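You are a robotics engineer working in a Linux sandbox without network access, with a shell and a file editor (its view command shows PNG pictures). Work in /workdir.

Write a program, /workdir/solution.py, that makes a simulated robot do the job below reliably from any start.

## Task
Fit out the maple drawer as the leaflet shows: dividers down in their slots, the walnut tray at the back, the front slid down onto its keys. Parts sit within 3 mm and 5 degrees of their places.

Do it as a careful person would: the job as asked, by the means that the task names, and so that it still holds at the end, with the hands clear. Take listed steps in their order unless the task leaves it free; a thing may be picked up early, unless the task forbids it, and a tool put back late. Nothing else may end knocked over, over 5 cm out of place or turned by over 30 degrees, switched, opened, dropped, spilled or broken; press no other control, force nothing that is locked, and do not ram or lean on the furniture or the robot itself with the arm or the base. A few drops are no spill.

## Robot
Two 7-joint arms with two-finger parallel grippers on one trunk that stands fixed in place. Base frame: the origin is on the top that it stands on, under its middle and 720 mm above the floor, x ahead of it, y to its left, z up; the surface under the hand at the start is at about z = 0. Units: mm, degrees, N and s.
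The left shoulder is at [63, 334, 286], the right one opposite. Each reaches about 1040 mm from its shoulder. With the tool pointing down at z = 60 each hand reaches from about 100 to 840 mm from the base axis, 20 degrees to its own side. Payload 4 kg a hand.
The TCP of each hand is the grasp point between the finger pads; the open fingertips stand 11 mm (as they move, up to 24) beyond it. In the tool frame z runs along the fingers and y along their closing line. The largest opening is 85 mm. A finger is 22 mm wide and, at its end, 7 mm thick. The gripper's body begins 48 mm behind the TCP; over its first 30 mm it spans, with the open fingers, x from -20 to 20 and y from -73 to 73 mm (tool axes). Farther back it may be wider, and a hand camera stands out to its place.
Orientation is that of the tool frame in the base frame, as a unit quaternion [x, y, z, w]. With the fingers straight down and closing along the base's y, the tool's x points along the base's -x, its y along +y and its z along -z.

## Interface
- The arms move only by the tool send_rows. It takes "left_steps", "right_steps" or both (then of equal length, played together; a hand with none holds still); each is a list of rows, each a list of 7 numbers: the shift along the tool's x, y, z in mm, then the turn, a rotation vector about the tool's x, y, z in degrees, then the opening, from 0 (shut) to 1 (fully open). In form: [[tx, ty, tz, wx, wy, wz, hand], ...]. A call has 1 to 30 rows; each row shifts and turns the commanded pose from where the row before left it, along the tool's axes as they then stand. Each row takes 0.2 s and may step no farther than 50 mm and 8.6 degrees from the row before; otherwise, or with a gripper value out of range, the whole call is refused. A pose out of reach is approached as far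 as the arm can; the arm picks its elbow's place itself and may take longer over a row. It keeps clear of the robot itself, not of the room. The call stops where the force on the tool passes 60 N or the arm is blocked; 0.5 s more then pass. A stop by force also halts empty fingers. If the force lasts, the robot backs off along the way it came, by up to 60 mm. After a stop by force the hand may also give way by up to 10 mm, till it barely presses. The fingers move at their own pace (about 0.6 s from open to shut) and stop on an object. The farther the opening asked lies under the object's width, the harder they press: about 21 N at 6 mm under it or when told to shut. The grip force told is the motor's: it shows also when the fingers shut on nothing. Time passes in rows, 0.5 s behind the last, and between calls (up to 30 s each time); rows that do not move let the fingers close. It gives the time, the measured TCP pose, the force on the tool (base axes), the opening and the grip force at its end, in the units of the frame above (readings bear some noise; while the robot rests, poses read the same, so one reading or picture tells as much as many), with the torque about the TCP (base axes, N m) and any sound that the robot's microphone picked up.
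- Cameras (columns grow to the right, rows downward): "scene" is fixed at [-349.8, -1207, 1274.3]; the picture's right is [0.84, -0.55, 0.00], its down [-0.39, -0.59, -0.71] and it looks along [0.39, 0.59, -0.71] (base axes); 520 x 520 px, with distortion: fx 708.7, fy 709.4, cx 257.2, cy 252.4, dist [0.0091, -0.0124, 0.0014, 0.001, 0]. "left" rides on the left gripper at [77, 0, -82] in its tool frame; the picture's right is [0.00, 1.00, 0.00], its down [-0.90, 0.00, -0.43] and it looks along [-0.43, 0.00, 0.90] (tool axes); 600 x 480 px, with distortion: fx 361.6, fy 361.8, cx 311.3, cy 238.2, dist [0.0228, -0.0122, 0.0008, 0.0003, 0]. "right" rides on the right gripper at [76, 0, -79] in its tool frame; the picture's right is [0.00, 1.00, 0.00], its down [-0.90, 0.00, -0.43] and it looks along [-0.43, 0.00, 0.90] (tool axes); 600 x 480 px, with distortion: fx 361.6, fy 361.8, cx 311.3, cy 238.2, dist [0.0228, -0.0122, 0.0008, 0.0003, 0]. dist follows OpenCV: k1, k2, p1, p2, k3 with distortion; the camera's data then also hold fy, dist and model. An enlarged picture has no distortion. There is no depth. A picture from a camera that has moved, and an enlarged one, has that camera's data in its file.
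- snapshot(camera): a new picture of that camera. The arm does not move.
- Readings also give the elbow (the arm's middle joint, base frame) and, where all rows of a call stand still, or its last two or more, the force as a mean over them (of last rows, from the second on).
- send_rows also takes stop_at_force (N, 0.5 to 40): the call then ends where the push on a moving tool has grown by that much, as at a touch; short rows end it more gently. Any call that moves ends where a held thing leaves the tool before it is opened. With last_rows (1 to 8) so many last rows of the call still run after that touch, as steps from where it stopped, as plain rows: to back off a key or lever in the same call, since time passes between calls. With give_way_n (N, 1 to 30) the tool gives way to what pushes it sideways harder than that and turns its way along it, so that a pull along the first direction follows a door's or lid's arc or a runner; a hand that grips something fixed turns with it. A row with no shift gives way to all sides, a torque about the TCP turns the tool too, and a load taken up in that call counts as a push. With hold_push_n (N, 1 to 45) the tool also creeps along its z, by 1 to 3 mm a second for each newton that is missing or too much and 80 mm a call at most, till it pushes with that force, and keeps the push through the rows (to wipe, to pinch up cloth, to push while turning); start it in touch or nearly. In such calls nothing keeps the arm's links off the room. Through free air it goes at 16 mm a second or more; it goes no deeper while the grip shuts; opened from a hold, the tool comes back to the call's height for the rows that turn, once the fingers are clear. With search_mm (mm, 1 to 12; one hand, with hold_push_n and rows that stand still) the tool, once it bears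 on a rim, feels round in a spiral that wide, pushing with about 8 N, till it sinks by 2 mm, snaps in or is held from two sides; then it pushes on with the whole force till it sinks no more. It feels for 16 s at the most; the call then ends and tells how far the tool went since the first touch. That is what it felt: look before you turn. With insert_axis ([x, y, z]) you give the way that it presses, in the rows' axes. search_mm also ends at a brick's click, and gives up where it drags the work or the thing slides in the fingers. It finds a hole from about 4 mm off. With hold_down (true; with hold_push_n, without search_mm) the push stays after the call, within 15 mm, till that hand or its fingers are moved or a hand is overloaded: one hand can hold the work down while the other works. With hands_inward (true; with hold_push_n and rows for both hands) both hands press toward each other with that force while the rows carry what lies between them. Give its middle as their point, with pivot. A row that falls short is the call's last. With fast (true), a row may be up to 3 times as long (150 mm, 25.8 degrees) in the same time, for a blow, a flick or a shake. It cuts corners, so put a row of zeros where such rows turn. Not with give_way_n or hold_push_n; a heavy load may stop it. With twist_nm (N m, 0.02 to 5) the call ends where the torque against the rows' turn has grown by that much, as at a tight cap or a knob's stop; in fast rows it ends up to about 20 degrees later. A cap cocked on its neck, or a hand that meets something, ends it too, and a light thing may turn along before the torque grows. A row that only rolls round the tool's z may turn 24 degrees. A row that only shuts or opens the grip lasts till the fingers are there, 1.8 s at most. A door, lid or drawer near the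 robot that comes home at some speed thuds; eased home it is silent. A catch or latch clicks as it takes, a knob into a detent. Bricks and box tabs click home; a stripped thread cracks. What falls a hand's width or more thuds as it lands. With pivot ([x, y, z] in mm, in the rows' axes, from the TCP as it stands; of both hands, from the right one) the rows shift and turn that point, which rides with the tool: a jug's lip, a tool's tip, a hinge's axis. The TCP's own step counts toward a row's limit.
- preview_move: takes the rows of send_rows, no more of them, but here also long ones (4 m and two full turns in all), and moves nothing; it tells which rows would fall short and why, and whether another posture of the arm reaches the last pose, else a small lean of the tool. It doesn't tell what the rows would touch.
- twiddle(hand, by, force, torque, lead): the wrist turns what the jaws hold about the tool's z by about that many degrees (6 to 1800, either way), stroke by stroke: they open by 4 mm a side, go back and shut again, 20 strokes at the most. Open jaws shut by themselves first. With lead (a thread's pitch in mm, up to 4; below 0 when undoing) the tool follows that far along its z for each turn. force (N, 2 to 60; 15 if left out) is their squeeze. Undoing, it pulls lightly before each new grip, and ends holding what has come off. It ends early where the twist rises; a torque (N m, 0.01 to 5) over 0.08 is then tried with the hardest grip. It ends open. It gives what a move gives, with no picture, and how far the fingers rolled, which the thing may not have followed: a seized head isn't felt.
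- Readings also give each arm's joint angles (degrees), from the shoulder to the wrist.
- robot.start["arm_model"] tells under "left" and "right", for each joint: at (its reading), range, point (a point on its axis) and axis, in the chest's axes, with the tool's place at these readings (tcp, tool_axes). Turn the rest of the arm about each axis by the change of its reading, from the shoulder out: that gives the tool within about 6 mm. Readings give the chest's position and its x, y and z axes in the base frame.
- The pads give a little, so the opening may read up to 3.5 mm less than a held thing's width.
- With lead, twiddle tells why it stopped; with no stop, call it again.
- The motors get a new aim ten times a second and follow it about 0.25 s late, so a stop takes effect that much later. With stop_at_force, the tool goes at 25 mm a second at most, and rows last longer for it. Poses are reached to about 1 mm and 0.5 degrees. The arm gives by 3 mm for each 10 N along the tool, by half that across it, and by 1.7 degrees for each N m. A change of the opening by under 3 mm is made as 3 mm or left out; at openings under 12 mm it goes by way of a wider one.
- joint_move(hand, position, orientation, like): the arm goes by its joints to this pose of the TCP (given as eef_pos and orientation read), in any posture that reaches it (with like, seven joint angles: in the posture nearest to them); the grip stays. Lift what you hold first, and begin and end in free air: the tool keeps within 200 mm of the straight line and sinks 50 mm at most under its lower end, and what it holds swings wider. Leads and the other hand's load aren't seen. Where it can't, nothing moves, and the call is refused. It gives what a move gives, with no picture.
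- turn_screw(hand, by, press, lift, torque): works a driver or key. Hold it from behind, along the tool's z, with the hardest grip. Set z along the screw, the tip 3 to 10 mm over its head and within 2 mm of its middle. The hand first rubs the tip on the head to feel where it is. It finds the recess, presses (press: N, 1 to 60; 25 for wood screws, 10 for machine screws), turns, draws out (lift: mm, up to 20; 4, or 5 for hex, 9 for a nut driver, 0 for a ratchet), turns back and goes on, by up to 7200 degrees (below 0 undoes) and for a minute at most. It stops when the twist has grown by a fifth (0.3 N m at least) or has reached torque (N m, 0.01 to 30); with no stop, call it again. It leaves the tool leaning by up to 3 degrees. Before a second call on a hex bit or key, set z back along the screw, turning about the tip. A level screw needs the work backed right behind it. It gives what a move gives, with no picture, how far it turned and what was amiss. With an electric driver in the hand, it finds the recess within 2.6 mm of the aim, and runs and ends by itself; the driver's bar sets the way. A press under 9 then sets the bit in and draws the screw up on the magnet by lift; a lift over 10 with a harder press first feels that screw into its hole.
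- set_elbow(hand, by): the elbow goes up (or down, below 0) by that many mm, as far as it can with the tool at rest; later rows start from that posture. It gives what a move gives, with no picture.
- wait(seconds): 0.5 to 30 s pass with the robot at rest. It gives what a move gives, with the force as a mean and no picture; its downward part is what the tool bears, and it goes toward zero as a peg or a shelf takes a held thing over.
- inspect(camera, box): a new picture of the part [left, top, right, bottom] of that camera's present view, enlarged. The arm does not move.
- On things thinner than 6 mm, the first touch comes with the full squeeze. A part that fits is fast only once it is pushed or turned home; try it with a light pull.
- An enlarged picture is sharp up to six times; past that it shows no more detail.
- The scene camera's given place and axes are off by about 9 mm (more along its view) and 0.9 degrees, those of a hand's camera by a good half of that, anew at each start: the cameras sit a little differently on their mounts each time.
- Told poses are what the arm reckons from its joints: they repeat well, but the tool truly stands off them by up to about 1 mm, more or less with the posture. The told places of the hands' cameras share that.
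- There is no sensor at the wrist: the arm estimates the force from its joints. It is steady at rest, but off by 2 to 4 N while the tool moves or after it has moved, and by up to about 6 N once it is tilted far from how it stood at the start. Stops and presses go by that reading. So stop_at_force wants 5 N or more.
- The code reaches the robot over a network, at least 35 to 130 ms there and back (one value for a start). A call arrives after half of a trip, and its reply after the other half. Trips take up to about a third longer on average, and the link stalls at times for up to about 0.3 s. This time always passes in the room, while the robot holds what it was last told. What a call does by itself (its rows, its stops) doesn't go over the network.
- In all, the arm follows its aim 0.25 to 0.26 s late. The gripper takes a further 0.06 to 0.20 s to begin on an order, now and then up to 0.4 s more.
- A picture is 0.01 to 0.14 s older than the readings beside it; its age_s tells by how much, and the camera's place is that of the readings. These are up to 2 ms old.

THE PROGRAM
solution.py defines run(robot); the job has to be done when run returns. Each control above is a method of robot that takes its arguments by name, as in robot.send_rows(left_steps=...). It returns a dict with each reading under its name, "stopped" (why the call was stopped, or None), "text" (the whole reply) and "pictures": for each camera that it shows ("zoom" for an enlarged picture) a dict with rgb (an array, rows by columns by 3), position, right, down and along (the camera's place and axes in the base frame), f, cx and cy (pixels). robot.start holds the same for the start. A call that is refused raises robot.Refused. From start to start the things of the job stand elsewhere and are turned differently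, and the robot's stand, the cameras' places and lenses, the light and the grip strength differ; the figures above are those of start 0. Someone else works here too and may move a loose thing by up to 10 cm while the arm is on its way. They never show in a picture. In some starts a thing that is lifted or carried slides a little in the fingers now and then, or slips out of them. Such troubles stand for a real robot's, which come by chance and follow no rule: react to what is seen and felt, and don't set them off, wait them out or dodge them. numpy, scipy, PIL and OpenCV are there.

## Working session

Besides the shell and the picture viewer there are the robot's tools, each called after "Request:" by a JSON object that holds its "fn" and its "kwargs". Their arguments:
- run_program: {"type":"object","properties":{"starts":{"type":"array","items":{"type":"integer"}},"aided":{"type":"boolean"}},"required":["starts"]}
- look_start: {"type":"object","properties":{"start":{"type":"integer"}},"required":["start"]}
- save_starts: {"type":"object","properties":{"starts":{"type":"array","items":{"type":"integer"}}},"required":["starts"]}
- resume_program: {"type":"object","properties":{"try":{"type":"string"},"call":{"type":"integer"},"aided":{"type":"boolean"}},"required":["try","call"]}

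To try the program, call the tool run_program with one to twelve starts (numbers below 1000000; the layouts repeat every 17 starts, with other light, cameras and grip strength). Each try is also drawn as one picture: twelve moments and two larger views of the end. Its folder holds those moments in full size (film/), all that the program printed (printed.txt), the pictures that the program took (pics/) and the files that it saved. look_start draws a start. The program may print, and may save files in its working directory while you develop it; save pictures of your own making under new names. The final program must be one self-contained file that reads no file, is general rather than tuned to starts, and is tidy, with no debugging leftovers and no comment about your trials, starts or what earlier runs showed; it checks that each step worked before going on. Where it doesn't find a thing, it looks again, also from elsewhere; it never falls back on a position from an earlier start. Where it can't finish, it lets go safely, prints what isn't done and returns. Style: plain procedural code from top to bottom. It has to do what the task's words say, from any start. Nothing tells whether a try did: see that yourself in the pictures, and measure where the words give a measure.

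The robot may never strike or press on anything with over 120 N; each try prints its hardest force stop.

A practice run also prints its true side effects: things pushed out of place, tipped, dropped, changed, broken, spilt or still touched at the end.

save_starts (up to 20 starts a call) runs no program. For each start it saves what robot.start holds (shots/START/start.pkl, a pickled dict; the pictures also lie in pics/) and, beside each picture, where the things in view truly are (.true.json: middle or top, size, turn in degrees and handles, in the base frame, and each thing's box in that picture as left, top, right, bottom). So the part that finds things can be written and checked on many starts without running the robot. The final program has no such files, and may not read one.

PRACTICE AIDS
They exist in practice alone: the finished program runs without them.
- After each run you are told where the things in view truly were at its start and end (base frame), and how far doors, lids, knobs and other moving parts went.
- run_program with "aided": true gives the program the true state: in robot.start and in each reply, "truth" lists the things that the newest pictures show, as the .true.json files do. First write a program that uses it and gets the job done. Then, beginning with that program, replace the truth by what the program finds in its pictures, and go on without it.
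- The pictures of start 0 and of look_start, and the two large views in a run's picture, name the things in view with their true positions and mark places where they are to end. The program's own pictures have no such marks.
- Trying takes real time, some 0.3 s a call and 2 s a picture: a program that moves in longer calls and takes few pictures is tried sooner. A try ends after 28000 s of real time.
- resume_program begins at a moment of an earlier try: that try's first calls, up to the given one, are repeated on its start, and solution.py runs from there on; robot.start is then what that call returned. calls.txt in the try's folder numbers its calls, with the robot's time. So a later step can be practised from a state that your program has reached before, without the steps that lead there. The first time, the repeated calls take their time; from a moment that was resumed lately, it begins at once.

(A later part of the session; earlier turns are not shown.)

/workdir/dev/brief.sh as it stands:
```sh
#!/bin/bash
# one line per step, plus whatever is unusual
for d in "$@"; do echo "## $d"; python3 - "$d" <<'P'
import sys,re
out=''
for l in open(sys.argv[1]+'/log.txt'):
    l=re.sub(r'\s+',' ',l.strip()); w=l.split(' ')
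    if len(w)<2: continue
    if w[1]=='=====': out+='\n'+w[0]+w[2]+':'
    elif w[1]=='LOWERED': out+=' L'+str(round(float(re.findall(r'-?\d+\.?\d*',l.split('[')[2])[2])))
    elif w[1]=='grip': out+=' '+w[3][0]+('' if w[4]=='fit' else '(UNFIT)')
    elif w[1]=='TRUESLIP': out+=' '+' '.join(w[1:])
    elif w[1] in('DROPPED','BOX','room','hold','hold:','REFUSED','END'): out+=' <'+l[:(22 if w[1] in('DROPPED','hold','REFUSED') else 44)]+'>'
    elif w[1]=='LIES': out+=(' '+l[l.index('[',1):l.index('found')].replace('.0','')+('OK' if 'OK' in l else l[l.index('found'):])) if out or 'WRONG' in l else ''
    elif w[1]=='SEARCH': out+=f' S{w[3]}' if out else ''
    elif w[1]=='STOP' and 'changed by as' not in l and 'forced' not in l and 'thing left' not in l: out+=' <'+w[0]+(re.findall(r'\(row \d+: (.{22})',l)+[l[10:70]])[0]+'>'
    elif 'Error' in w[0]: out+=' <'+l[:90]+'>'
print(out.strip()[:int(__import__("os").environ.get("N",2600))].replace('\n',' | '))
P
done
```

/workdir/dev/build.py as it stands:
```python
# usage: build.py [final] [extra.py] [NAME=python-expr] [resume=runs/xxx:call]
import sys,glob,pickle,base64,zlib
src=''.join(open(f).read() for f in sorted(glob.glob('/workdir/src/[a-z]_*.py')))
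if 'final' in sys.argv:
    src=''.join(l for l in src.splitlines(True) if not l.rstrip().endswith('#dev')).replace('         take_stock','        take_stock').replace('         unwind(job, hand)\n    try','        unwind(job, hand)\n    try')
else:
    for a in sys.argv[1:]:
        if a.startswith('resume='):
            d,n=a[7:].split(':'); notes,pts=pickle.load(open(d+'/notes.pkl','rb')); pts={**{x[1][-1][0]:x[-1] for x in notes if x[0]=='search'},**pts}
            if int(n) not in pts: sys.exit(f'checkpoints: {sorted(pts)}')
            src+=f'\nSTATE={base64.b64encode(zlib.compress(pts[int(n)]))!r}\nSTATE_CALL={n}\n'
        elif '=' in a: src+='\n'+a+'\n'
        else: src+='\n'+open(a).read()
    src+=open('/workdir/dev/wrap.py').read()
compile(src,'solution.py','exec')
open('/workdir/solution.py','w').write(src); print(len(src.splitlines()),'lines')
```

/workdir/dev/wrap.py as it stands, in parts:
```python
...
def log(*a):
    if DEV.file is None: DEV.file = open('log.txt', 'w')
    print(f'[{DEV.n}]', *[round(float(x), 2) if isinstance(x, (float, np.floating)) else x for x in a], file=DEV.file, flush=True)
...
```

Request:
{"fn": "run_program", "kwargs": {"starts": [10,15,0,4,12,14,6,9], "aided": true}}

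```text
start 10: the program ran to its end; ended at 1565 s after 609 calls; force stops 0; side effects: none; picture: runs/031_start10/film.png
truly, at the start (base frame, mm): maple drawer box middle [359.0, -57.0, 43.0], turned -88.0 degrees; long divider middle [355.0, 150.0, 26.0], turned 0.0 degrees; long divider middle [355.0, 240.0, 26.0], turned 0.0 degrees; cross divider middle [355.0, 195.0, 26.0], turned 0.0 degrees; cross divider middle [355.0, 285.0, 26.0], turned 0.0 degrees; side divider middle [240.0, -415.0, 26.0], turned -90.0 degrees; side divider middle [326.0, -415.0, 26.0], turned -90.0 degrees; middle divider middle [283.0, -415.0, 26.0], turned -90.0 degrees; walnut top tray middle [355.0, -291.0, 17.0], turned 2.0 degrees; walnut slat middle [369.0, -415.0, 20.0], turned -90.0 degrees; walnut slat middle [412.0, -415.0, 20.0], turned -90.0 degrees; walnut slat middle [455.0, -415.0, 20.0], turned -90.0 degrees; sage drawer front middle [482.0, 484.0, 53.0], turned 161.0 degrees; drawer leaflet middle [641.0, -68.0, 133.0], turned -82.0 degrees
truly, at the end (base frame, mm): maple drawer box middle [358.0, -58.0, 43.0], turned -88.0 degrees; long divider middle [359.0, -12.0, 28.0], turned 2.0 degrees; long divider middle [363.0, -104.0, 28.0], turned 2.0 degrees; cross divider middle [373.0, -58.0, 28.0], turned 92.0 degrees; side divider middle [317.0, 33.0, 28.0], turned 92.0 degrees; side divider middle [325.0, -152.0, 28.0], turned -88.0 degrees; middle divider middle [291.0, -61.0, 28.0], turned 92.0 degrees; walnut top tray middle [422.0, -57.0, 65.0], turned -88.0 degrees; walnut slat middle [420.0, 10.0, 67.0], turned -178.0 degrees; walnut slat middle [422.0, -57.0, 67.0], turned 2.0 degrees; walnut slat middle [425.0, -123.0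, 67.0], turned -178.0 degrees; sage drawer front middle [216.0, -63.0, 53.0], turned -88.0 degrees

start 15: the program ran to its end; ended at 1424 s after 559 calls; force stops 0; side effects: none; picture: runs/031_start15/film.png
truly, at the start (base frame, mm): maple drawer box middle [408.0, -10.0, 43.0], turned -93.0 degrees; long divider middle [355.0, 200.0, 26.0], turned 0.0 degrees; long divider middle [355.0, 290.0, 26.0], turned 0.0 degrees; cross divider middle [355.0, 245.0, 26.0], turned 0.0 degrees; cross divider middle [355.0, 335.0, 26.0], turned 0.0 degrees; side divider middle [240.0, -365.0, 26.0], turned -90.0 degrees; side divider middle [326.0, -365.0, 26.0], turned -90.0 degrees; middle divider middle [283.0, -365.0, 26.0], turned -90.0 degrees; walnut top tray middle [379.0, -236.0, 17.0], turned 2.0 degrees; walnut slat middle [369.0, -365.0, 20.0], turned -90.0 degrees; walnut slat middle [412.0, -365.0, 20.0], turned -90.0 degrees; walnut slat middle [455.0, -365.0, 20.0], turned -90.0 degrees; sage drawer front middle [422.0, 505.0, 53.0], turned 161.0 degrees; drawer leaflet middle [677.0, -10.0, 133.0], turned -90.0 degrees
truly, at the end (base frame, mm): maple drawer box middle [407.0, -10.0, 43.0], turned -92.0 degrees; long divider middle [412.0, 36.0, 28.0], turned -2.0 degrees; long divider middle [408.0, -56.0, 28.0], turned -3.0 degrees; cross divider middle [422.0, -10.0, 28.0], turned -93.0 degrees; side divider middle [366.0, -100.0, 28.0], turned -92.0 degrees; side divider middle [374.0, 84.0, 28.0], turned 87.0 degrees; middle divider middle [340.0, -7.0, 28.0], turned -92.0 degrees; walnut top tray middle [471.0, -11.0, 65.0], turned -93.0 degrees; walnut slat middle [468.0, -77.0, 67.0], turned 177.0 degrees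; walnut slat middle [471.0, -11.0, 67.0], turned 177.0 degrees; walnut slat middle [474.0, 55.0, 67.0], turned 177.0 degrees; sage drawer front middle [265.0, -4.0, 53.0], turned -92.0 degrees

start 0: the program ran to its end; ended at 1526 s after 565 calls; force stops 0; side effects: none; picture: runs/031_start0/film.png
truly, at the start (base frame, mm): maple drawer box middle [384.0, -163.0, 43.0], turned 172.0 degrees; long divider middle [355.0, 50.0, 26.0], turned 0.0 degrees; long divider middle [355.0, 140.0, 26.0], turned 0.0 degrees; cross divider middle [355.0, 95.0, 26.0], turned 0.0 degrees; cross divider middle [355.0, 185.0, 26.0], turned 0.0 degrees; side divider middle [240.0, -515.0, 26.0], turned -90.0 degrees; side divider middle [326.0, -515.0, 26.0], turned -90.0 degrees; middle divider middle [283.0, -515.0, 26.0], turned -90.0 degrees; walnut top tray middle [303.0, -389.0, 17.0], turned 4.0 degrees; walnut slat middle [369.0, -515.0, 20.0], turned -90.0 degrees; walnut slat middle [412.0, -515.0, 20.0], turned -90.0 degrees; walnut slat middle [455.0, -515.0, 20.0], turned -90.0 degrees; sage drawer front middle [355.0, 264.0, 59.0], turned -180.0 degrees; drawer leaflet middle [674.0, -150.0, 133.0], turned -90.0 degrees
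truly, at the end (base frame, mm): maple drawer box middle [384.0, -163.0, 43.0], turned 172.0 degrees; long divider middle [429.0, -172.0, 28.0], turned -98.0 degrees; long divider middle [338.0, -159.0, 28.0], turned -98.0 degrees; cross divider middle [382.0, -178.0, 28.0], turned 172.0 degrees; side divider middle [481.0, -138.0, 28.0], turned -8.0 degrees; side divider middle [298.0, -113.0, 28.0], turned 172.0 degrees; middle divider middle [393.0, -96.0, 28.0], turned 172.0 degrees; walnut top tray middle [376.0, -226.0, 65.0], turned 172.0 degrees; walnut slat middle [310.0, -216.0, 67.0], turned -98.0 degrees; walnut slat middle [376.0, -225.0, 67.0], turned -98.0 degrees; walnut slat middle [441.0, -235.0, 67.0], turned -98.0 degrees; sage drawer front middle [404.0, -22.0, 53.0], turned 172.0 degrees

start 4: the program ran to its end; ended at 1106 s after 455 calls; force stops 0; side effects: none; picture: runs/031_start4/film.png
truly, at the start (base frame, mm): maple drawer box middle [384.0, -44.0, 43.0], turned 2.0 degrees; long divider middle [355.0, 150.0, 26.0], turned 0.0 degrees; long divider middle [355.0, 240.0, 26.0], turned 0.0 degrees; cross divider middle [355.0, 195.0, 26.0], turned 0.0 degrees; cross divider middle [355.0, 285.0, 26.0], turned 0.0 degrees; side divider middle [240.0, -415.0, 26.0], turned -90.0 degrees; side divider middle [326.0, -415.0, 26.0], turned -90.0 degrees; middle divider middle [283.0, -415.0, 26.0], turned -90.0 degrees; walnut top tray middle [329.0, -248.0, 17.0], turned 0.0 degrees; walnut slat middle [369.0, -415.0, 20.0], turned -90.0 degrees; walnut slat middle [412.0, -415.0, 20.0], turned -90.0 degrees; walnut slat middle [455.0, -415.0, 20.0], turned -90.0 degrees; sage drawer front middle [362.0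, 460.0, 53.0], turned 11.0 degrees; drawer leaflet middle [665.0, -7.0, 133.0], turned -88.0 degrees
truly, at the end (base frame, mm): maple drawer box middle [385.0, -44.0, 43.0], turned 2.0 degrees; long divider middle [339.0, -43.0, 28.0], turned 92.0 degrees; long divider middle [430.0, -39.0, 28.0], turned 92.0 degrees; cross divider middle [384.0, -30.0, 28.0], turned -178.0 degrees; side divider middle [479.0, -78.0, 28.0], turned 2.0 degrees; side divider middle [294.0, -85.0, 28.0], turned -178.0 degrees; middle divider middle [388.0, -111.0, 28.0], turned 2.0 degrees; walnut top tray middle [382.0, 18.0, 65.0], turned 2.0 degrees; walnut slat middle [316.0, 16.0, 67.0], turned -88.0 degrees; walnut slat middle [382.0, 18.0, 67.0], turned -88.0 degrees; walnut slat middle [448.0, 19.0, 67.0], turned -88.0 degrees; sage drawer front middle [391.0, -186.0, 53.0], turned 2.0 degrees

start 12: the program ran to its end; ended at 1279 s after 514 calls; force stops 0; side effects: none; picture: runs/031_start12/film.png
truly, at the start (base frame, mm): maple drawer box middle [376.0, 12.0, 43.0], turned -91.0 degrees; long divider middle [355.0, 200.0, 26.0], turned 0.0 degrees; long divider middle [355.0, 290.0, 26.0], turned 0.0 degrees; cross divider middle [355.0, 245.0, 26.0], turned 0.0 degrees; cross divider middle [355.0, 335.0, 26.0], turned 0.0 degrees; side divider middle [240.0, -365.0, 26.0], turned -90.0 degrees; side divider middle [326.0, -365.0, 26.0], turned -90.0 degrees; middle divider middle [283.0, -365.0, 26.0], turned -90.0 degrees; walnut top tray middle [355.0, -217.0, 17.0], turned -3.0 degrees; walnut slat middle [369.0, -365.0, 20.0], turned -90.0 degrees; walnut slat middle [412.0, -365.0, 20.0], turned -90.0 degrees; walnut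 slat middle [455.0, -365.0, 20.0], turned -90.0 degrees; sage drawer front middle [387.0, 472.0, 53.0], turned 153.0 degrees; drawer leaflet middle [646.0, 81.0, 133.0], turned -88.0 degrees
truly, at the end (base frame, mm): maple drawer box middle [372.0, 2.0, 43.0], turned -91.0 degrees; long divider middle [376.0, 47.0, 28.0], turned -1.0 degrees; long divider middle [375.0, -45.0, 28.0], turned -1.0 degrees; cross divider middle [387.0, 1.0, 28.0], turned -91.0 degrees; side divider middle [334.0, -90.0, 28.0], turned -91.0 degrees; side divider middle [337.0, 94.0, 28.0], turned 89.0 degrees; middle divider middle [305.0, 3.0, 28.0], turned -91.0 degrees; walnut top tray middle [436.0, -1.0, 65.0], turned 89.0 degrees; walnut slat middle [435.0, -67.0, 67.0], turned 179.0 degrees; walnut slat middle [437.0, -1.0, 67.0], turned 179.0 degrees; walnut slat middle [437.0, 65.0, 67.0], turned 179.0 degrees; sage drawer front middle [230.0, 4.0, 53.0], turned -91.0 degrees

start 14: the program ran to its end; ended at 1518 s after 618 calls; force stops 0; side effects: none; picture: runs/031_start14/film.png
truly, at the start (base frame, mm): maple drawer box middle [230.0, 36.0, 43.0], turned -171.0 degrees; long divider middle [355.0, 250.0, 26.0], turned 0.0 degrees; long divider middle [355.0, 340.0, 26.0], turned 0.0 degrees; cross divider middle [355.0, 295.0, 26.0], turned 0.0 degrees; cross divider middle [355.0, 385.0, 26.0], turned 0.0 degrees; side divider middle [240.0, -315.0, 26.0], turned -90.0 degrees; side divider middle [326.0, -315.0, 26.0], turned -90.0 degrees; middle divider middle [283.0, -315.0, 26.0], turned -90.0 degrees; walnut top tray middle [355.0, -185.0, 17.0], turned 0.0 degrees; walnut slat middle [369.0, -315.0, 20.0], turned -90.0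 degrees; walnut slat middle [412.0, -315.0, 20.0], turned -90.0 degrees; walnut slat middle [455.0, -315.0, 20.0], turned -90.0 degrees; sage drawer front middle [383.0, 552.0, 56.0], turned -122.0 degrees; drawer leaflet middle [637.0, 33.0, 133.0], turned -96.0 degrees
truly, at the end (base frame, mm): maple drawer box middle [229.0, 36.0, 43.0], turned -171.0 degrees; long divider middle [275.0, 41.0, 28.0], turned -81.0 degrees; long divider middle [184.0, 26.0, 28.0], turned -81.0 degrees; cross divider middle [232.0, 22.0, 28.0], turned -171.0 degrees; side divider middle [315.0, 88.0, 28.0], turned 9.0 degrees; side divider middle [132.0, 59.0, 28.0], turned -172.0 degrees; middle divider middle [219.0, 103.0, 28.0], turned 9.0 degrees; walnut top tray middle [239.0, -27.0, 65.0], turned 9.0 degrees; walnut slat middle [174.0, -37.0, 67.0], turned 99.0 degrees; walnut slat middle [239.0, -27.0, 67.0], turned 99.0 degrees; walnut slat middle [304.0, -17.0, 67.0], turned -81.0 degrees; sage drawer front middle [208.0, 177.0, 53.0], turned -171.0 degrees

start 6: the program ran to its end; ended at 1426 s after 548 calls; force stops 0; side effects: none; picture: runs/031_start6/film.png
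truly, at the start (base frame, mm): maple drawer box middle [375.0, -82.0, 43.0], turned -175.0 degrees; long divider middle [355.0, 100.0, 26.0], turned 0.0 degrees; long divider middle [355.0, 190.0, 26.0], turned 0.0 degrees; cross divider middle [355.0, 145.0, 26.0], turned 0.0 degrees; cross divider middle [355.0, 235.0, 26.0], turned 0.0 degrees; side divider middle [240.0, -465.0, 26.0], turned -90.0 degrees; side divider middle [326.0, -465.0, 26.0], turned -90.0 degrees; middle divider middle [283.0, -465.0, 26.0], turned -90.0 degrees; walnut top tray middle [331.0, -324.0, 17.0], turned 8.0 degrees; walnut slat middle [369.0, -465.0, 20.0], turned -90.0 degrees; walnut slat middle [412.0, -465.0, 20.0], turned -90.0 degrees; walnut slat middle [455.0, -465.0, 20.0], turned -90.0 degrees; sage drawer front middle [349.0, 375.0, 53.0], turned 6.0 degrees; drawer leaflet middle [662.0, -143.0, 133.0], turned -88.0 degrees
truly, at the end (base frame, mm): maple drawer box middle [376.0, -82.0, 43.0], turned -174.0 degrees; long divider middle [422.0, -80.0, 28.0], turned -84.0 degrees; long divider middle [330.0, -89.0, 28.0], turned -84.0 degrees; cross divider middle [377.0, -97.0, 28.0], turned -174.0 degrees; side divider middle [464.0, -36.0, 28.0], turned 6.0 degrees; side divider middle [280.0, -54.0, 28.0], turned -174.0 degrees; middle divider middle [369.0, -15.0, 28.0], turned 6.0 degrees; walnut top tray middle [383.0, -145.0, 65.0], turned -174.0 degrees; walnut slat middle [317.0, -152.0, 67.0], turned 96.0 degrees; walnut slat middle [383.0, -145.0, 67.0], turned -85.0 degrees; walnut slat middle [449.0, -139.0, 67.0], turned -84.0 degrees; sage drawer front middle [361.0, 60.0, 53.0], turned -174.0 degrees

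start 9: the program ran to its end; ended at 1917 s after 726 calls; force stops 0; side effects: none; picture: runs/031_start9/film.png
truly, at the start (base frame, mm): maple drawer box middle [328.0, 47.0, 43.0], turned 0.0 degrees; long divider middle [355.0, 200.0, 26.0], turned 0.0 degrees; long divider middle [355.0, 290.0, 26.0], turned 0.0 degrees; cross divider middle [355.0, 245.0, 26.0], turned 0.0 degrees; cross divider middle [355.0, 335.0, 26.0], turned 0.0 degrees; side divider middle [240.0, -365.0, 26.0], turned -90.0 degrees; side divider middle [326.0, -365.0, 26.0], turned -90.0 degrees; middle divider middle [283.0, -365.0, 26.0], turned -90.0 degrees; walnut top tray middle [300.0, -193.0, 17.0], turned -7.0 degrees; walnut slat middle [369.0, -365.0, 20.0], turned -90.0 degrees; walnut slat middle [412.0, -365.0, 20.0], turned -90.0 degrees; walnut slat middle [455.0, -365.0, 20.0], turned -90.0 degrees; sage drawer front middle [355.0, 413.0, 59.0], turned 180.0 degrees; drawer leaflet middle [657.0, 121.0, 133.0], turned -89.0 degrees
truly, at the end (base frame, mm): maple drawer box middle [327.0, 24.0, 43.0], turned 0.0 degrees; long divider middle [281.0, 27.0, 28.0], turned 90.0 degrees; long divider middle [373.0, 27.0, 28.0], turned 90.0 degrees; cross divider middle [327.0, 39.0, 28.0], turned 0.0 degrees; side divider middle [419.0, -13.0, 28.0], turned 0.0 degrees; side divider middle [235.0, -13.0, 28.0], turned -180.0 degrees; middle divider middle [327.0, -43.0, 28.0], turned -180.0 degrees; walnut top tray middle [327.0, 87.0, 65.0], turned 0.0 degrees; walnut slat middle [261.0, 87.0, 67.0], turned -90.0 degrees; walnut slat middle [327.0, 87.0, 67.0], turned -90.0 degrees; walnut slat middle [393.0, 88.0, 67.0], turned 90.0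 degrees; sage drawer front middle [327.0, -118.0, 53.0], turned 0.0 degrees
```

```bash
cd /workdir; cp dev/final_v6.py solution.py; N=2200 dev/brief.sh runs/031_*
```

```text
## runs/031_start0
[56]long: l L0 | [80]long: l <[88] DROPPED long [ 33> S0.7 [313, -122, 55] -83 tilt 95 OK r(UNFIT) <[107] hold out -12.74 > <[111] REFUSED joint_mo> TRUESLIP [ 2. -1.7 -3.5] tilt 43 l TRUESLIP [ 0.5 0.6 -4.9] tilt 0 L0 | [143]cross: r <[146]joint 5, 7 at its end > S0.68 [355, 95, 26] 0 tilt 0 OK l L0 | [180]cross: r L1 | [218]middle: r L0 | [248]side: r <[261] DROPPED side [ 4> S0.54 [460, -165, 51] -19 tilt 90 OK r(UNFIT) <[277] hold out -13.27 > TRUESLIP [3.1 1.9 3. ] tilt 46 l TRUESLIP [ 2.9 1.1 -1. ] tilt 2 L2 | [308]side: r <[319] DROPPED side [ 2> S0.51 [302, -257, 56] 156 tilt 51 OK S0.4 [302, -257, 56] 156 tilt 51 OK S0.5 [302, -257, 56] 156 tilt 51 OK S0.42 [302, -257, 56] 156 tilt 51 OK S0.46 [302, -257, 56] 156 tilt 51 OK S0.41 [302, -257, 56] 156 tilt 51 OK r(UNFIT) <[379] hold out -12.46 > TRUESLIP [ 3.9 -0.3 0.3] tilt 43 l TRUESLIP [ 3. -0.9 -0.1] tilt 2 L0 | [413]tray: r L0 | [443]slat: r <[445]joint 1 at its end (1 > L0 | [472]slat: r L1 | [503]slat: r TRUESLIP [ -3.2 0.3 -12.8] tilt 15 L1 | [533]front: l L13 <[565] END 2034 s real>
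## runs/031_start10
[55]long: l L0 | [79]long: r L0 | [106]cross: l L0 | [137]cross: l <[145] DROPPED cross [3> S0.7 [346, 168, 21] -20 tilt 90 OK l(UNFIT) <[161] hold out -12.19 > TRUESLIP [-1.2 0.4 0.3] tilt 46 r L0 | [196]middle: r <[205] DROPPED middle [> S0.54 [269, -463, 15] 100 tilt 88 OK S0.6 [269, -463, 15] 100 tilt 88 OK r(UNFIT) <[230] hold out -12.99 > TRUESLIP [1.7 0.3 3.4] tilt 47 l TRUESLIP [1.9 1.2 5. ] tilt 3 L0 | [262]side: r <[273] DROPPED side [ 2> S0.51 [273, -205, 105] -7 tilt 0 OK r L1 | [310]side: r <[318] DROPPED side [ 3> S0.67 [322, -91, 45] 92 tilt 157 OK r(UNFIT) <[334] hold out 0.56 [3> <[337] REFUSED joint_mo> TRUESLIP [-0.6 0.8 0.9] tilt 90 l TRUESLIP [2. 0.2 2.4] tilt 1 L0 | [370]tray: r L0 | [397]slat: r <[405] DROPPED slat [ 4> S0.64 [506, -346, 3] -152 tilt 90 OK S0.5 [506, -346, 3] -152 tilt 90 OK r(UNFIT) <[432] hold out -10.45 > TRUESLIP [ 0.6 -0.3 -7. ] tilt 47 l TRUESLIP [-1.3 1.8 -5.4] tilt 6 L1 | [467]slat: r <[479] DROPPED slat [ 4> S0.46 [410, -240, 14] -149 tilt 0 OK S0.52 [410, -240, 14] -149 tilt 0 OK S0.57 [410, -240, 14] -149 tilt 0 OK l L1 | [536]slat: r L0 | [567]front: l L14 <[609] END 2094 s real>
## runs/031_start12
[55]long: <[55] room 3.89 [-4. -6.93 0. ] 0.0> l <[74] DROPPED long [375> S0.59 [370, 126, 67] -5 tilt 20 OK l L0 | [108]long: l L1 | [136]cross: r L0 | [168]cross: l L0 | [200]middle: l L0 | [228]side: l L1 | [254]side: r L0 | [287]tray: l <[298] DROPPED tray [38> S0.48 [408, -77, 92] -56 tilt 11 OK S0.46 [408, -77, 92] -56 tilt 11 OK r L1 | [347]slat: r L0 | [371]slat: r L0 | [395]slat: r <[403] DROPPED slat [44> S0.0 [461, -212, 3] -131 tilt 90 found [ 0. 0. -14.] tilt 0 WRONG S0.51 [461, -212, 3] -131 tilt 90 OK S0.51 [461, -212, 3] -131 tilt 90 OK r(UNFIT) <[443] hold out -10.65 > TRUESLIP [-1.1 -0.6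 -0.5] tilt 131 l TRUESLIP [-0.5 0.2 0.3] tilt 178 TRUESLIP [-0.3 1.2 0.6] tilt 180 L0 | [474]front: l L14 <[514] END 1768 s real>
## runs/031_start14
[59]long: l <[66] DROPPED long [289> S0.55 [330, 207, 3] 0 tilt 90 OK S0.57 [330, 207, 3] 0 tilt 90 OK l(UNFIT) <[91] hold out -12.47 [> TRUESLIP [-0.5 0.1 -0.6] tilt 46 r L1 | [123]long: l TRUESLIP [-0.1 1.7 -6. ] tilt 0 L0 | [153]cross: l TRUESLIP [ 1. -0.1 -3.6] tilt 0 L0 | [179]cross: l <[187] DROPPED cross [2> S0.53 [290, 157, 105] 5 tilt 0 OK S0.56 [290, 157, 105] 5 tilt 0 OK l TRUESLIP [-0.6 0.1 -5.4] tilt 0 L0 | [235]middle: l TRUESLIP [ 1. 0.4 -3.2] tilt 0 L0 | [260]side: l L1 | [286]side: r <[298] DROPPED side [ 2> S0.67 [256, -211, 28] -99 tilt 93 OK r(UNFIT) <[314] hold out -10.7 [> TRUESLIP [-0.8 0.3 -3.9] tilt 57 l TRUESLIP [-0.9 -0.4 -4.4] tilt 2 L0 | [347]tray: r L0 | [373]slat: r TRUESLIP [ 0.4 0.1 -8. ] tilt 0 L26 TRUESLIP [-1.8 1.9 2.1] tilt 0 TRUESLIP [-2.4 3.2 2.5] tilt 0 L26 TRUESLIP [-1.9 3.1 3.1] tilt 0 TRUESLIP [-2.6 3.5 2.8] tilt 0 L25 TRUESLIP [-2.4 3.2 3.6] tilt 0 TRUESLIP [-3.6 3.7 3.2] tilt 0 L25 <[430] hold: set down [ 250. -550. 43.77 0. 1> S0.6 [250, -552, 14] 0 tilt 0 OK r TRUESLIP [ 0.1 0.6 -1.6] tilt 5 L0 | [467]slat: r <[475] DROPPED slat [24> S0.58 [302, -133, 14] -84 tilt 0 OK S0.49 [302, -133, 14] -84 tilt 0 OK r L0 | [522]slat: r <[530] DROPPED slat [30> S0.49 [336, -197, 3] 101 tilt 90 OK S0.51 [336, -197, 3] 101 tilt 90 OK r(UNFIT) <[556] hold out -12.55 > TRUESLIP [ 2.4 -1.7 1.8] tilt 137 l TRUESLIP [ 3.5 -1.6 0.5] tilt 176 TRUESLIP [-0.7 -0.7 0.4] tilt 180 L0 | [588]front: l L14 <[618] END 2029 s real>
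## runs/031_start15
[55]long: l L0 | [79]long: l L0 | [107]cross: r L1 | [139]cross: l L1 | [171]middle: l <[179] DROPPED middle [> S0.6 [377, -22, 35] -74 tilt 94 OK r(UNFIT) <[200] hold out -11.59 > TRUESLIP [ 4.2 1.5 -2.6] tilt 46 l TRUESLIP [ 2. 2. -3.1] tilt 1 L1 | [230]side: l L1 | [260]side: r L1 | [290]tray: r <[298] DROPPED tray [ 3> S0.55 [387, -229, 17] -6 tilt 0 OK r L0 | [331]slat: r L0 | [358]slat: r L0 | [382]slat: r <[392] DROPPED slat [46> S0.36 [379, -198, 3] -14 tilt 90 found [323. -95. 15.] tilt 79 WRONG S0.37 [379, -198, 3] -14 tilt 90 found [323. -94. 16.] tilt 81 WRONG S0.42 [379, -198, 3] -14 tilt 90 found [404. -99. 13.] tilt 64 WRONG S0.28 [379, -198, 3] -14 tilt 90 found [328. 84. 13.] tilt 70 WRONG S0.32 [379, -198, 3] -14 tilt 90 found [297. -81. 21.] tilt 175 WRONG S0.6 [379, -198, 3] -14 tilt 90 OK S0.56 [379, -198, 3] -14 tilt 90 OK r(UNFIT) <[466] hold: nudge [ -0. -35. 0.] -23 -1.0> S0.51 [380, -236, 3] -14 tilt 90 OK r(UNFIT) <[488] hold out -10.65 > TRUESLIP [-3.7 -1. -1.9] tilt 131 l TRUESLIP [-3.3 -0.5 -2.4] tilt 179 TRUESLIP [-1.5 -0.4 -0.2] tilt 180 L0 | [519]front: l TRUESLIP [-0.5 3.2 -0.9] tilt 1 TRUESLIP [ 0.5 3.1 -0.1] tilt 1 L14 <[559] END 1850 s real>
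## runs/031_start4
[56]long: l L0 | [83]long: r L0 | [110]cross: r L1 | [140]cross: r L-1 | [167]middle: r L0 | [195]side: r <[203] DROPPED side [ 2> S0.65 [246, -339, 20] -26 tilt 0 OK r L0 | [238]side: r <[249] DROPPED side [ 3> S0.66 [262, -329, 3] 173 tilt 90 OK r(UNFIT) <[259] hold: nudge [ -0. -15. 0.] -23 -0.97> S0.75 [261, -344, 3] 173 tilt 90 OK r(UNFIT) <[279] hold out -13.1 [> TRUESLIP [-2. 0.5 -0.1] tilt 43 l L0 | [312]tray: l L0 | [336]slat: r L0 | [365]slat: r L1 | [389]slat: r L1 <[413] room tray [ 0.2 58.29 -4.09 -0.03 -0.0> | [423]front: l L13 <[455] END 1469 s real>
## runs/031_start6
[76]long: l L-1 | [100]long: l L0 | [125]cross: r L0 | [159]cross: r L0 | [190]middle: r <[198] DROPPED middle [> S0.74 [273, -250, 3] -176 tilt 90 OK S0.69 [273, -250, 3] -176 tilt 90 OK r <[217] hold: clear away True> <[223] hold: set down [ 550. -550. 47.99 173.> S0.56 [574, -592, 17] 30 tilt 0 OK l(UNFIT) <[237] hold: nudge [-35. -60.62 0. ] -19 -0.9> S0.74 [242, -307, 3] -176 tilt 90 OK l(UNFIT) <[260] hold out -12.29 > TRUESLIP [ 0.5 1.5 -1.2] tilt 39 r <[272] hold out -12.65 > TRUESLIP [-0.4 0.3 -0.4] tilt 43 r L0 | [302]side: r L0 | [328]side: r L1 | [354]tray: r L0 | [382]slat: r <[391] DROPPED slat [ 3> S0.47 [336, -310, 14] 97 tilt 180 OK S0.56 [336, -310, 14] 97 tilt 180 OK r TRUESLIP [ 0.7 -0. 0.8] tilt 180 TRUESLIP [ 0.6 -0.5 1. ] tilt 180 L0 | [434]slat: r L0 | [460]slat: r <[469] DROPPED slat [ 4> S0.46 [451, -382, 14] -89 tilt 0 OK S0.52 [451, -382, 14] -89 tilt 0 OK r L1 | [513]front: l L14 <[548] END 1986 s real>
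## runs/031_start9
[59]long: <[59] room 7.84 [ -0. -20. 0.] 0.0> l <[75] DROPPED long [293> S0.56 [355, 71, 54] 43 tilt 108 OK l(UNFIT) <[92] hold out -12.52 [> TRUESLIP [-2.4 1.2 1. ] tilt 42 r TRUESLIP [-2.5 -0.1 2.7] tilt 0 L0 | [122]long: l <[133] DROPPED long [36> S0.67 [355, 294, 21] 8 tilt 90 OK l(UNFIT) <[149] hold out -11.02 > TRUESLIP [ 0.8 -0.3 1.4] tilt 36 r L0 | [182]cross: l <[192] DROPPED cross [3> S0.0 [347, 214, 21] -4 tilt 90 found [ 0. 0. -20.] tilt 0 WRONG S0.61 [347, 214, 21] -4 tilt 90 OK S0.64 [347, 214, 21] -4 tilt 90 OK l(UNFIT) <[225] hold out -10.89 > TRUESLIP [ 2.6 -0.7 2.3] tilt 35 r TRUESLIP [ 1.4 -0.7 3. ] tilt 1 L0 | [259]cross: l L0 | [287]middle: l <[298] DROPPED middle [> S0.53 [328, -62, 48] -6 tilt 0 OK r TRUESLIP [ 0.1 -0.3 -4.1] tilt 4 L0 | [338]side: l <[348] DROPPED side [41> S0.58 [294, -164, 29] -143 tilt 73 OK S0.64 [294, -164, 29] -143 tilt 73 OK r(UNFIT) <[376] hold out -13.09 > TRUESLIP [ 0.4 -0.5 1.6] tilt 42 l TRUESLIP [-1.3 -0.1 2. ] tilt 2 L0 | [410]side: r <[419] DROPPED side [ 2> S0.71 [256, -298, 3] 156 tilt 90 OK l(UNFIT) <[441] hold out -13.23 > TRUESLIP [-1.7 1.3 1.3] tilt 47 r L2 | [476]tray: l L0 | [503]slat: r L0 | [531]slat: r L1 | [555]slat: r <[563] DROPPED slat [ 4> S0.0 [423, -228, 3] -94 tilt 90 found [ 0. 0. -14.] tilt 0 WRONG S0.5 [423, -228, 3] -94 tilt 90 OK S0.47 [423, -228, 3] -94 tilt 90 OK S0.58 [423, -228, 3] -94 tilt 90 OK S0.49 [423, -228, 3] -94 tilt 90 OK r(UNFIT) <[616] hold out -13.28 > TRUESLIP [-1.6 -0.9 -1.7] tilt 47 l TRUESLIP [-0.3 -0.5 -0.8] tilt 2 L1 | [649]front: l <[659] DROPPED front [3> S0.57 [341, 271, 38] 160 tilt 90 OK l(UNFIT) <[675] hold out -10.81 > TRUESLIP [2.2 0.9 5.2] tilt 36 r TRUESLIP [2.1 1. 5.7] tilt 1 L14 <[712] room tray [ 0.73 57.88 -3.21 -0.12 -0.> <[726] END 2486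 s real>
```

```bash
cd /workdir; python3 dev/build.py final; cp solution.py dev/final_v7.py; md5sum solution.py; awk 'length>120{print FILENAME": "FNR": "length}' solution.py; python3 -m pyflakes solution.py 2>/dev/null; python3 - <<'E'
import ast,builtins,re
s=open('/workdir/solution.py').read(); t=ast.parse(s)
defs={n.name for n in t.body if isinstance(n,ast.FunctionDef)}|{x.id for n in t.body if isinstance(n,ast.Assign) for x in ast.walk(n.targets[0]) if isinstance(x,ast.Name)}
print('unused',[d for d in defs if len(re.findall(r'\b'+d+r'\b',s))<2])
import symtable
imports={'product','SimpleNamespace','cv2','np','inv','norm','fft','least_squares','Rotation'}
def walk(tb):
    for sym in tb.get_symbols():
        if sym.is_global() and sym.is_referenced() and sym.get_name() not in defs|imports|set(dir(builtins)): print('undefined',tb.get_name(),sym.get_name())
    for c in tb.get_children(): walk(c)
walk(symtable.symtable(s,'x','exec'))
print([w for w in ('log(','#dev','truth','open(','pickle','STATE') if w in s])
E
diff dev/final_v6.py solution.py | grep '^>' | cut -c3- | head -150
```

```text
1607 lines
0d7de130d7c4d7f9a01b4a89f91f062b  solution.py
unused []
undefined top x
undefined top y
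undefined top z
undefined top seat
[]
def share_shown(views, shape, pose, others=()):
    return np.mean([len(in_sight(view, shape, pose, others)[0]) for view in views]) / len(shape.points)


def first_of(job, kind):
    return next(t for t in job.things if t.kind == kind)


def in_view(job, views, thing):
    return share_shown(views, thing.shape, place_of(thing), obstacles(job, thing)) > 0.15


    spread, doubt = (1, 5, 0.5, 0, 0, 0.5), (0.7, 5, 0.5, 0.1, 0.1, 0.5)
    near = refit(job, views, tray, spread, doubt)
    slid, far = settle(views, tray.shape, place_of(tray), (1, 70, 0.5, 0, 0, 0.5), obstacles(job, tray), 4000)
    if far > max(near, GOOD_SCORE) + 0.05:
        put(tray, slid)
        refit(job, views, tray, spread, doubt)
    if not thing.lost and in_view(job, views, thing):
def keep_track(job, hand, views):
    """Follow the large things, which may have been pushed."""
    for thing in job.things:
        if thing.kind in ('box', 'tray', 'front') and thing.parent is None:
            still_there(job, views, thing)
        elif thing.kind == 'tray' and thing.seated and not job.box.lost and in_view(job, views, thing):
            see_tray(job, views, thing)
    if job.box.lost:
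        find_box(job, hand)


    """Look for a lost part around where it was last, then farther off. A doubtful find waits for more looks."""
    last, shape, least = middle_of(thing) * [1, 1, 0] + [0, 0, 40], thing.shape, GOOD_SCORE - 0.06
    spots, finds = [last] + sorted(TABLE_SPOTS, key=lambda spot: norm(spot - last)), [(0, False, None)]
        keep_track(job, hand, views)
        pose, score = locate_anyhow(views, shape, spot, thing.pose, others, others + [TABLE], shunned)
        if score > least:
            # A doubtful find counts for less if it is largely hidden, or far from where the part was last.
            plain = score > GOOD_SCORE + 0.13
            clear = share_shown(views, shape, pose, others) / (0.85 * share_shown(views, shape, pose))
            rank = least + (score - least) * (1 if plain else min(1, clear ** 2)) - 0.01 * count
            there = carry(pose, [0, 0, -shape.size[2] / 2]) * [1, 1, 0] + [0, 0, 40]
            if norm(there - spot) < 110:
                finds.append((rank, plain, pose))
            elif rank > max(find[0] for find in finds):
                spots.insert(0, there)
                continue
        rank, plain, pose = max(finds, key=lambda find: find[0])
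        if rank > GOOD_SCORE + 0.08 - 0.025 * count:
            righted = pose @ flips(shape)[2 * int(thing.kind in ('slat', 'tray') and pose[2, 2] < 0)]
            thing.pose, thing.lost, thing.plain = at_rest(shape, righted), False, plain
        if room < 0.5 or min(clearance(outline + gap * way_back(pose), others) for gap in (10, 25, 50, 90)) < 0.5:
    # The edges of a part that lies flat are low, so the fingertips go on down to what it lies on.
    low = pose @ shift(z=2.5 * (plan.width > 25 and thing.parent is None))
    move(job, hand, low, 5, 2, stop_at_force=10)
    if norm(measured(job, hand)[:3, 3] - low[:3, 3]) < 4:
    """The shift that takes a part clear of walls, and whether a hand can take it there."""
    points, walls = carry(place, thing.shape.points[::2]), []
    for blocks, pose in obstacles(job, thing) + job.racks + [LEAFLET, TRUNK]:
        for block in blocks:
            # A block is a wall to the points below its top, unless the part lies on it.
            low, wall = points[points[:, 2] < block[1, 2] + pose[2, 3] - 2.5], block + [[0, 0, -500], [0, 0, 500]]
            overlap = -min(0, clearance(low, [(wall[None], pose)])) if len(low) else np.inf
            if overlap < 8:
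                walls.append((low, [(wall[None], pose)], overlap))
        rooms = [min(clearance(low + share * way, wall) + overlap for low, wall, overlap in walls)
                 for share in np.linspace(1, 0, 1 + int(norm(way) / 12), False)]
    ranked = sorted(((cost(way), way) for way in level_ways((15, 35)) + level_ways((70, 115, 165), 15)),
                    key=lambda entry: entry[0])
    ranked = [entry for entry in ranked if entry[0] < ranked[0][0] + 60]
    helpful = next((way for _, way in ranked if has_grip(way)), None)
    way = min(ranked, key=lambda entry: entry[0] - norm(entry[1]) / 4)[1] if helpful is None else helpful
    return way, helpful is not None
    if travel(job, hand, shift(z=110) @ pose):
        near = move(job, hand, shift(z=20) @ pose, 5, stop_at_force=12)
        if near and not move(job, hand, shift(z=-6) @ pose, 4, stop_at_force=8) and hand.pose[2, 3] < pose[2, 3] + 8:
        thing.pose = shift(*(hand.pose - pose)[:2, 3] / 1.3) @ thing.pose
             for x in range(150, 551, 50) for y in range(-550, 551, 50) for yaw in range(0, 360, 30)]
        if move(job, hand, grip, 5, stop_at_force=12):
def clear_away(job, thing):
    """Set the loose tray aside if it hems in a part on the table. Tells whether it set about it."""
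    tray, points = first_of(job, 'tray'), carry(thing.pose, thing.shape.points)
    gap = clearance(points, [(tray.shape.blocks, place_of(tray))])
    if tray.seated or tray is thing or gap > 20 or points[:, 2].min() > 3:
        return False
    plan = choose_grip(job, job.hands, tray, job.box, both_ways(TRAY_SEAT))
    if plan is not None:
        park(job, plan.hand.other)
        if pick(job, tray, plan) and lift(job, plan.hand, tray):
            set_down(job, plan.hand, tray)
        tray.lost = True
    return plan is not None


                way, helps = better_way(job, thing, parent, seats)
                if helps or not clear_away(job, thing):
                    nudge(job, thing, way)
        parent, tray = first_of(job, into), first_of(job, 'tray')
        for _ in range(2):
            if tray.seated and tray.pose[1, 3] < TRAY_SEAT[1, 3] - 1.5:
                drag(job, tray, job.box.pose[:3, 1] * (TRAY_SEAT[1, 3] + 0.7 - tray.pose[1, 3]))
```

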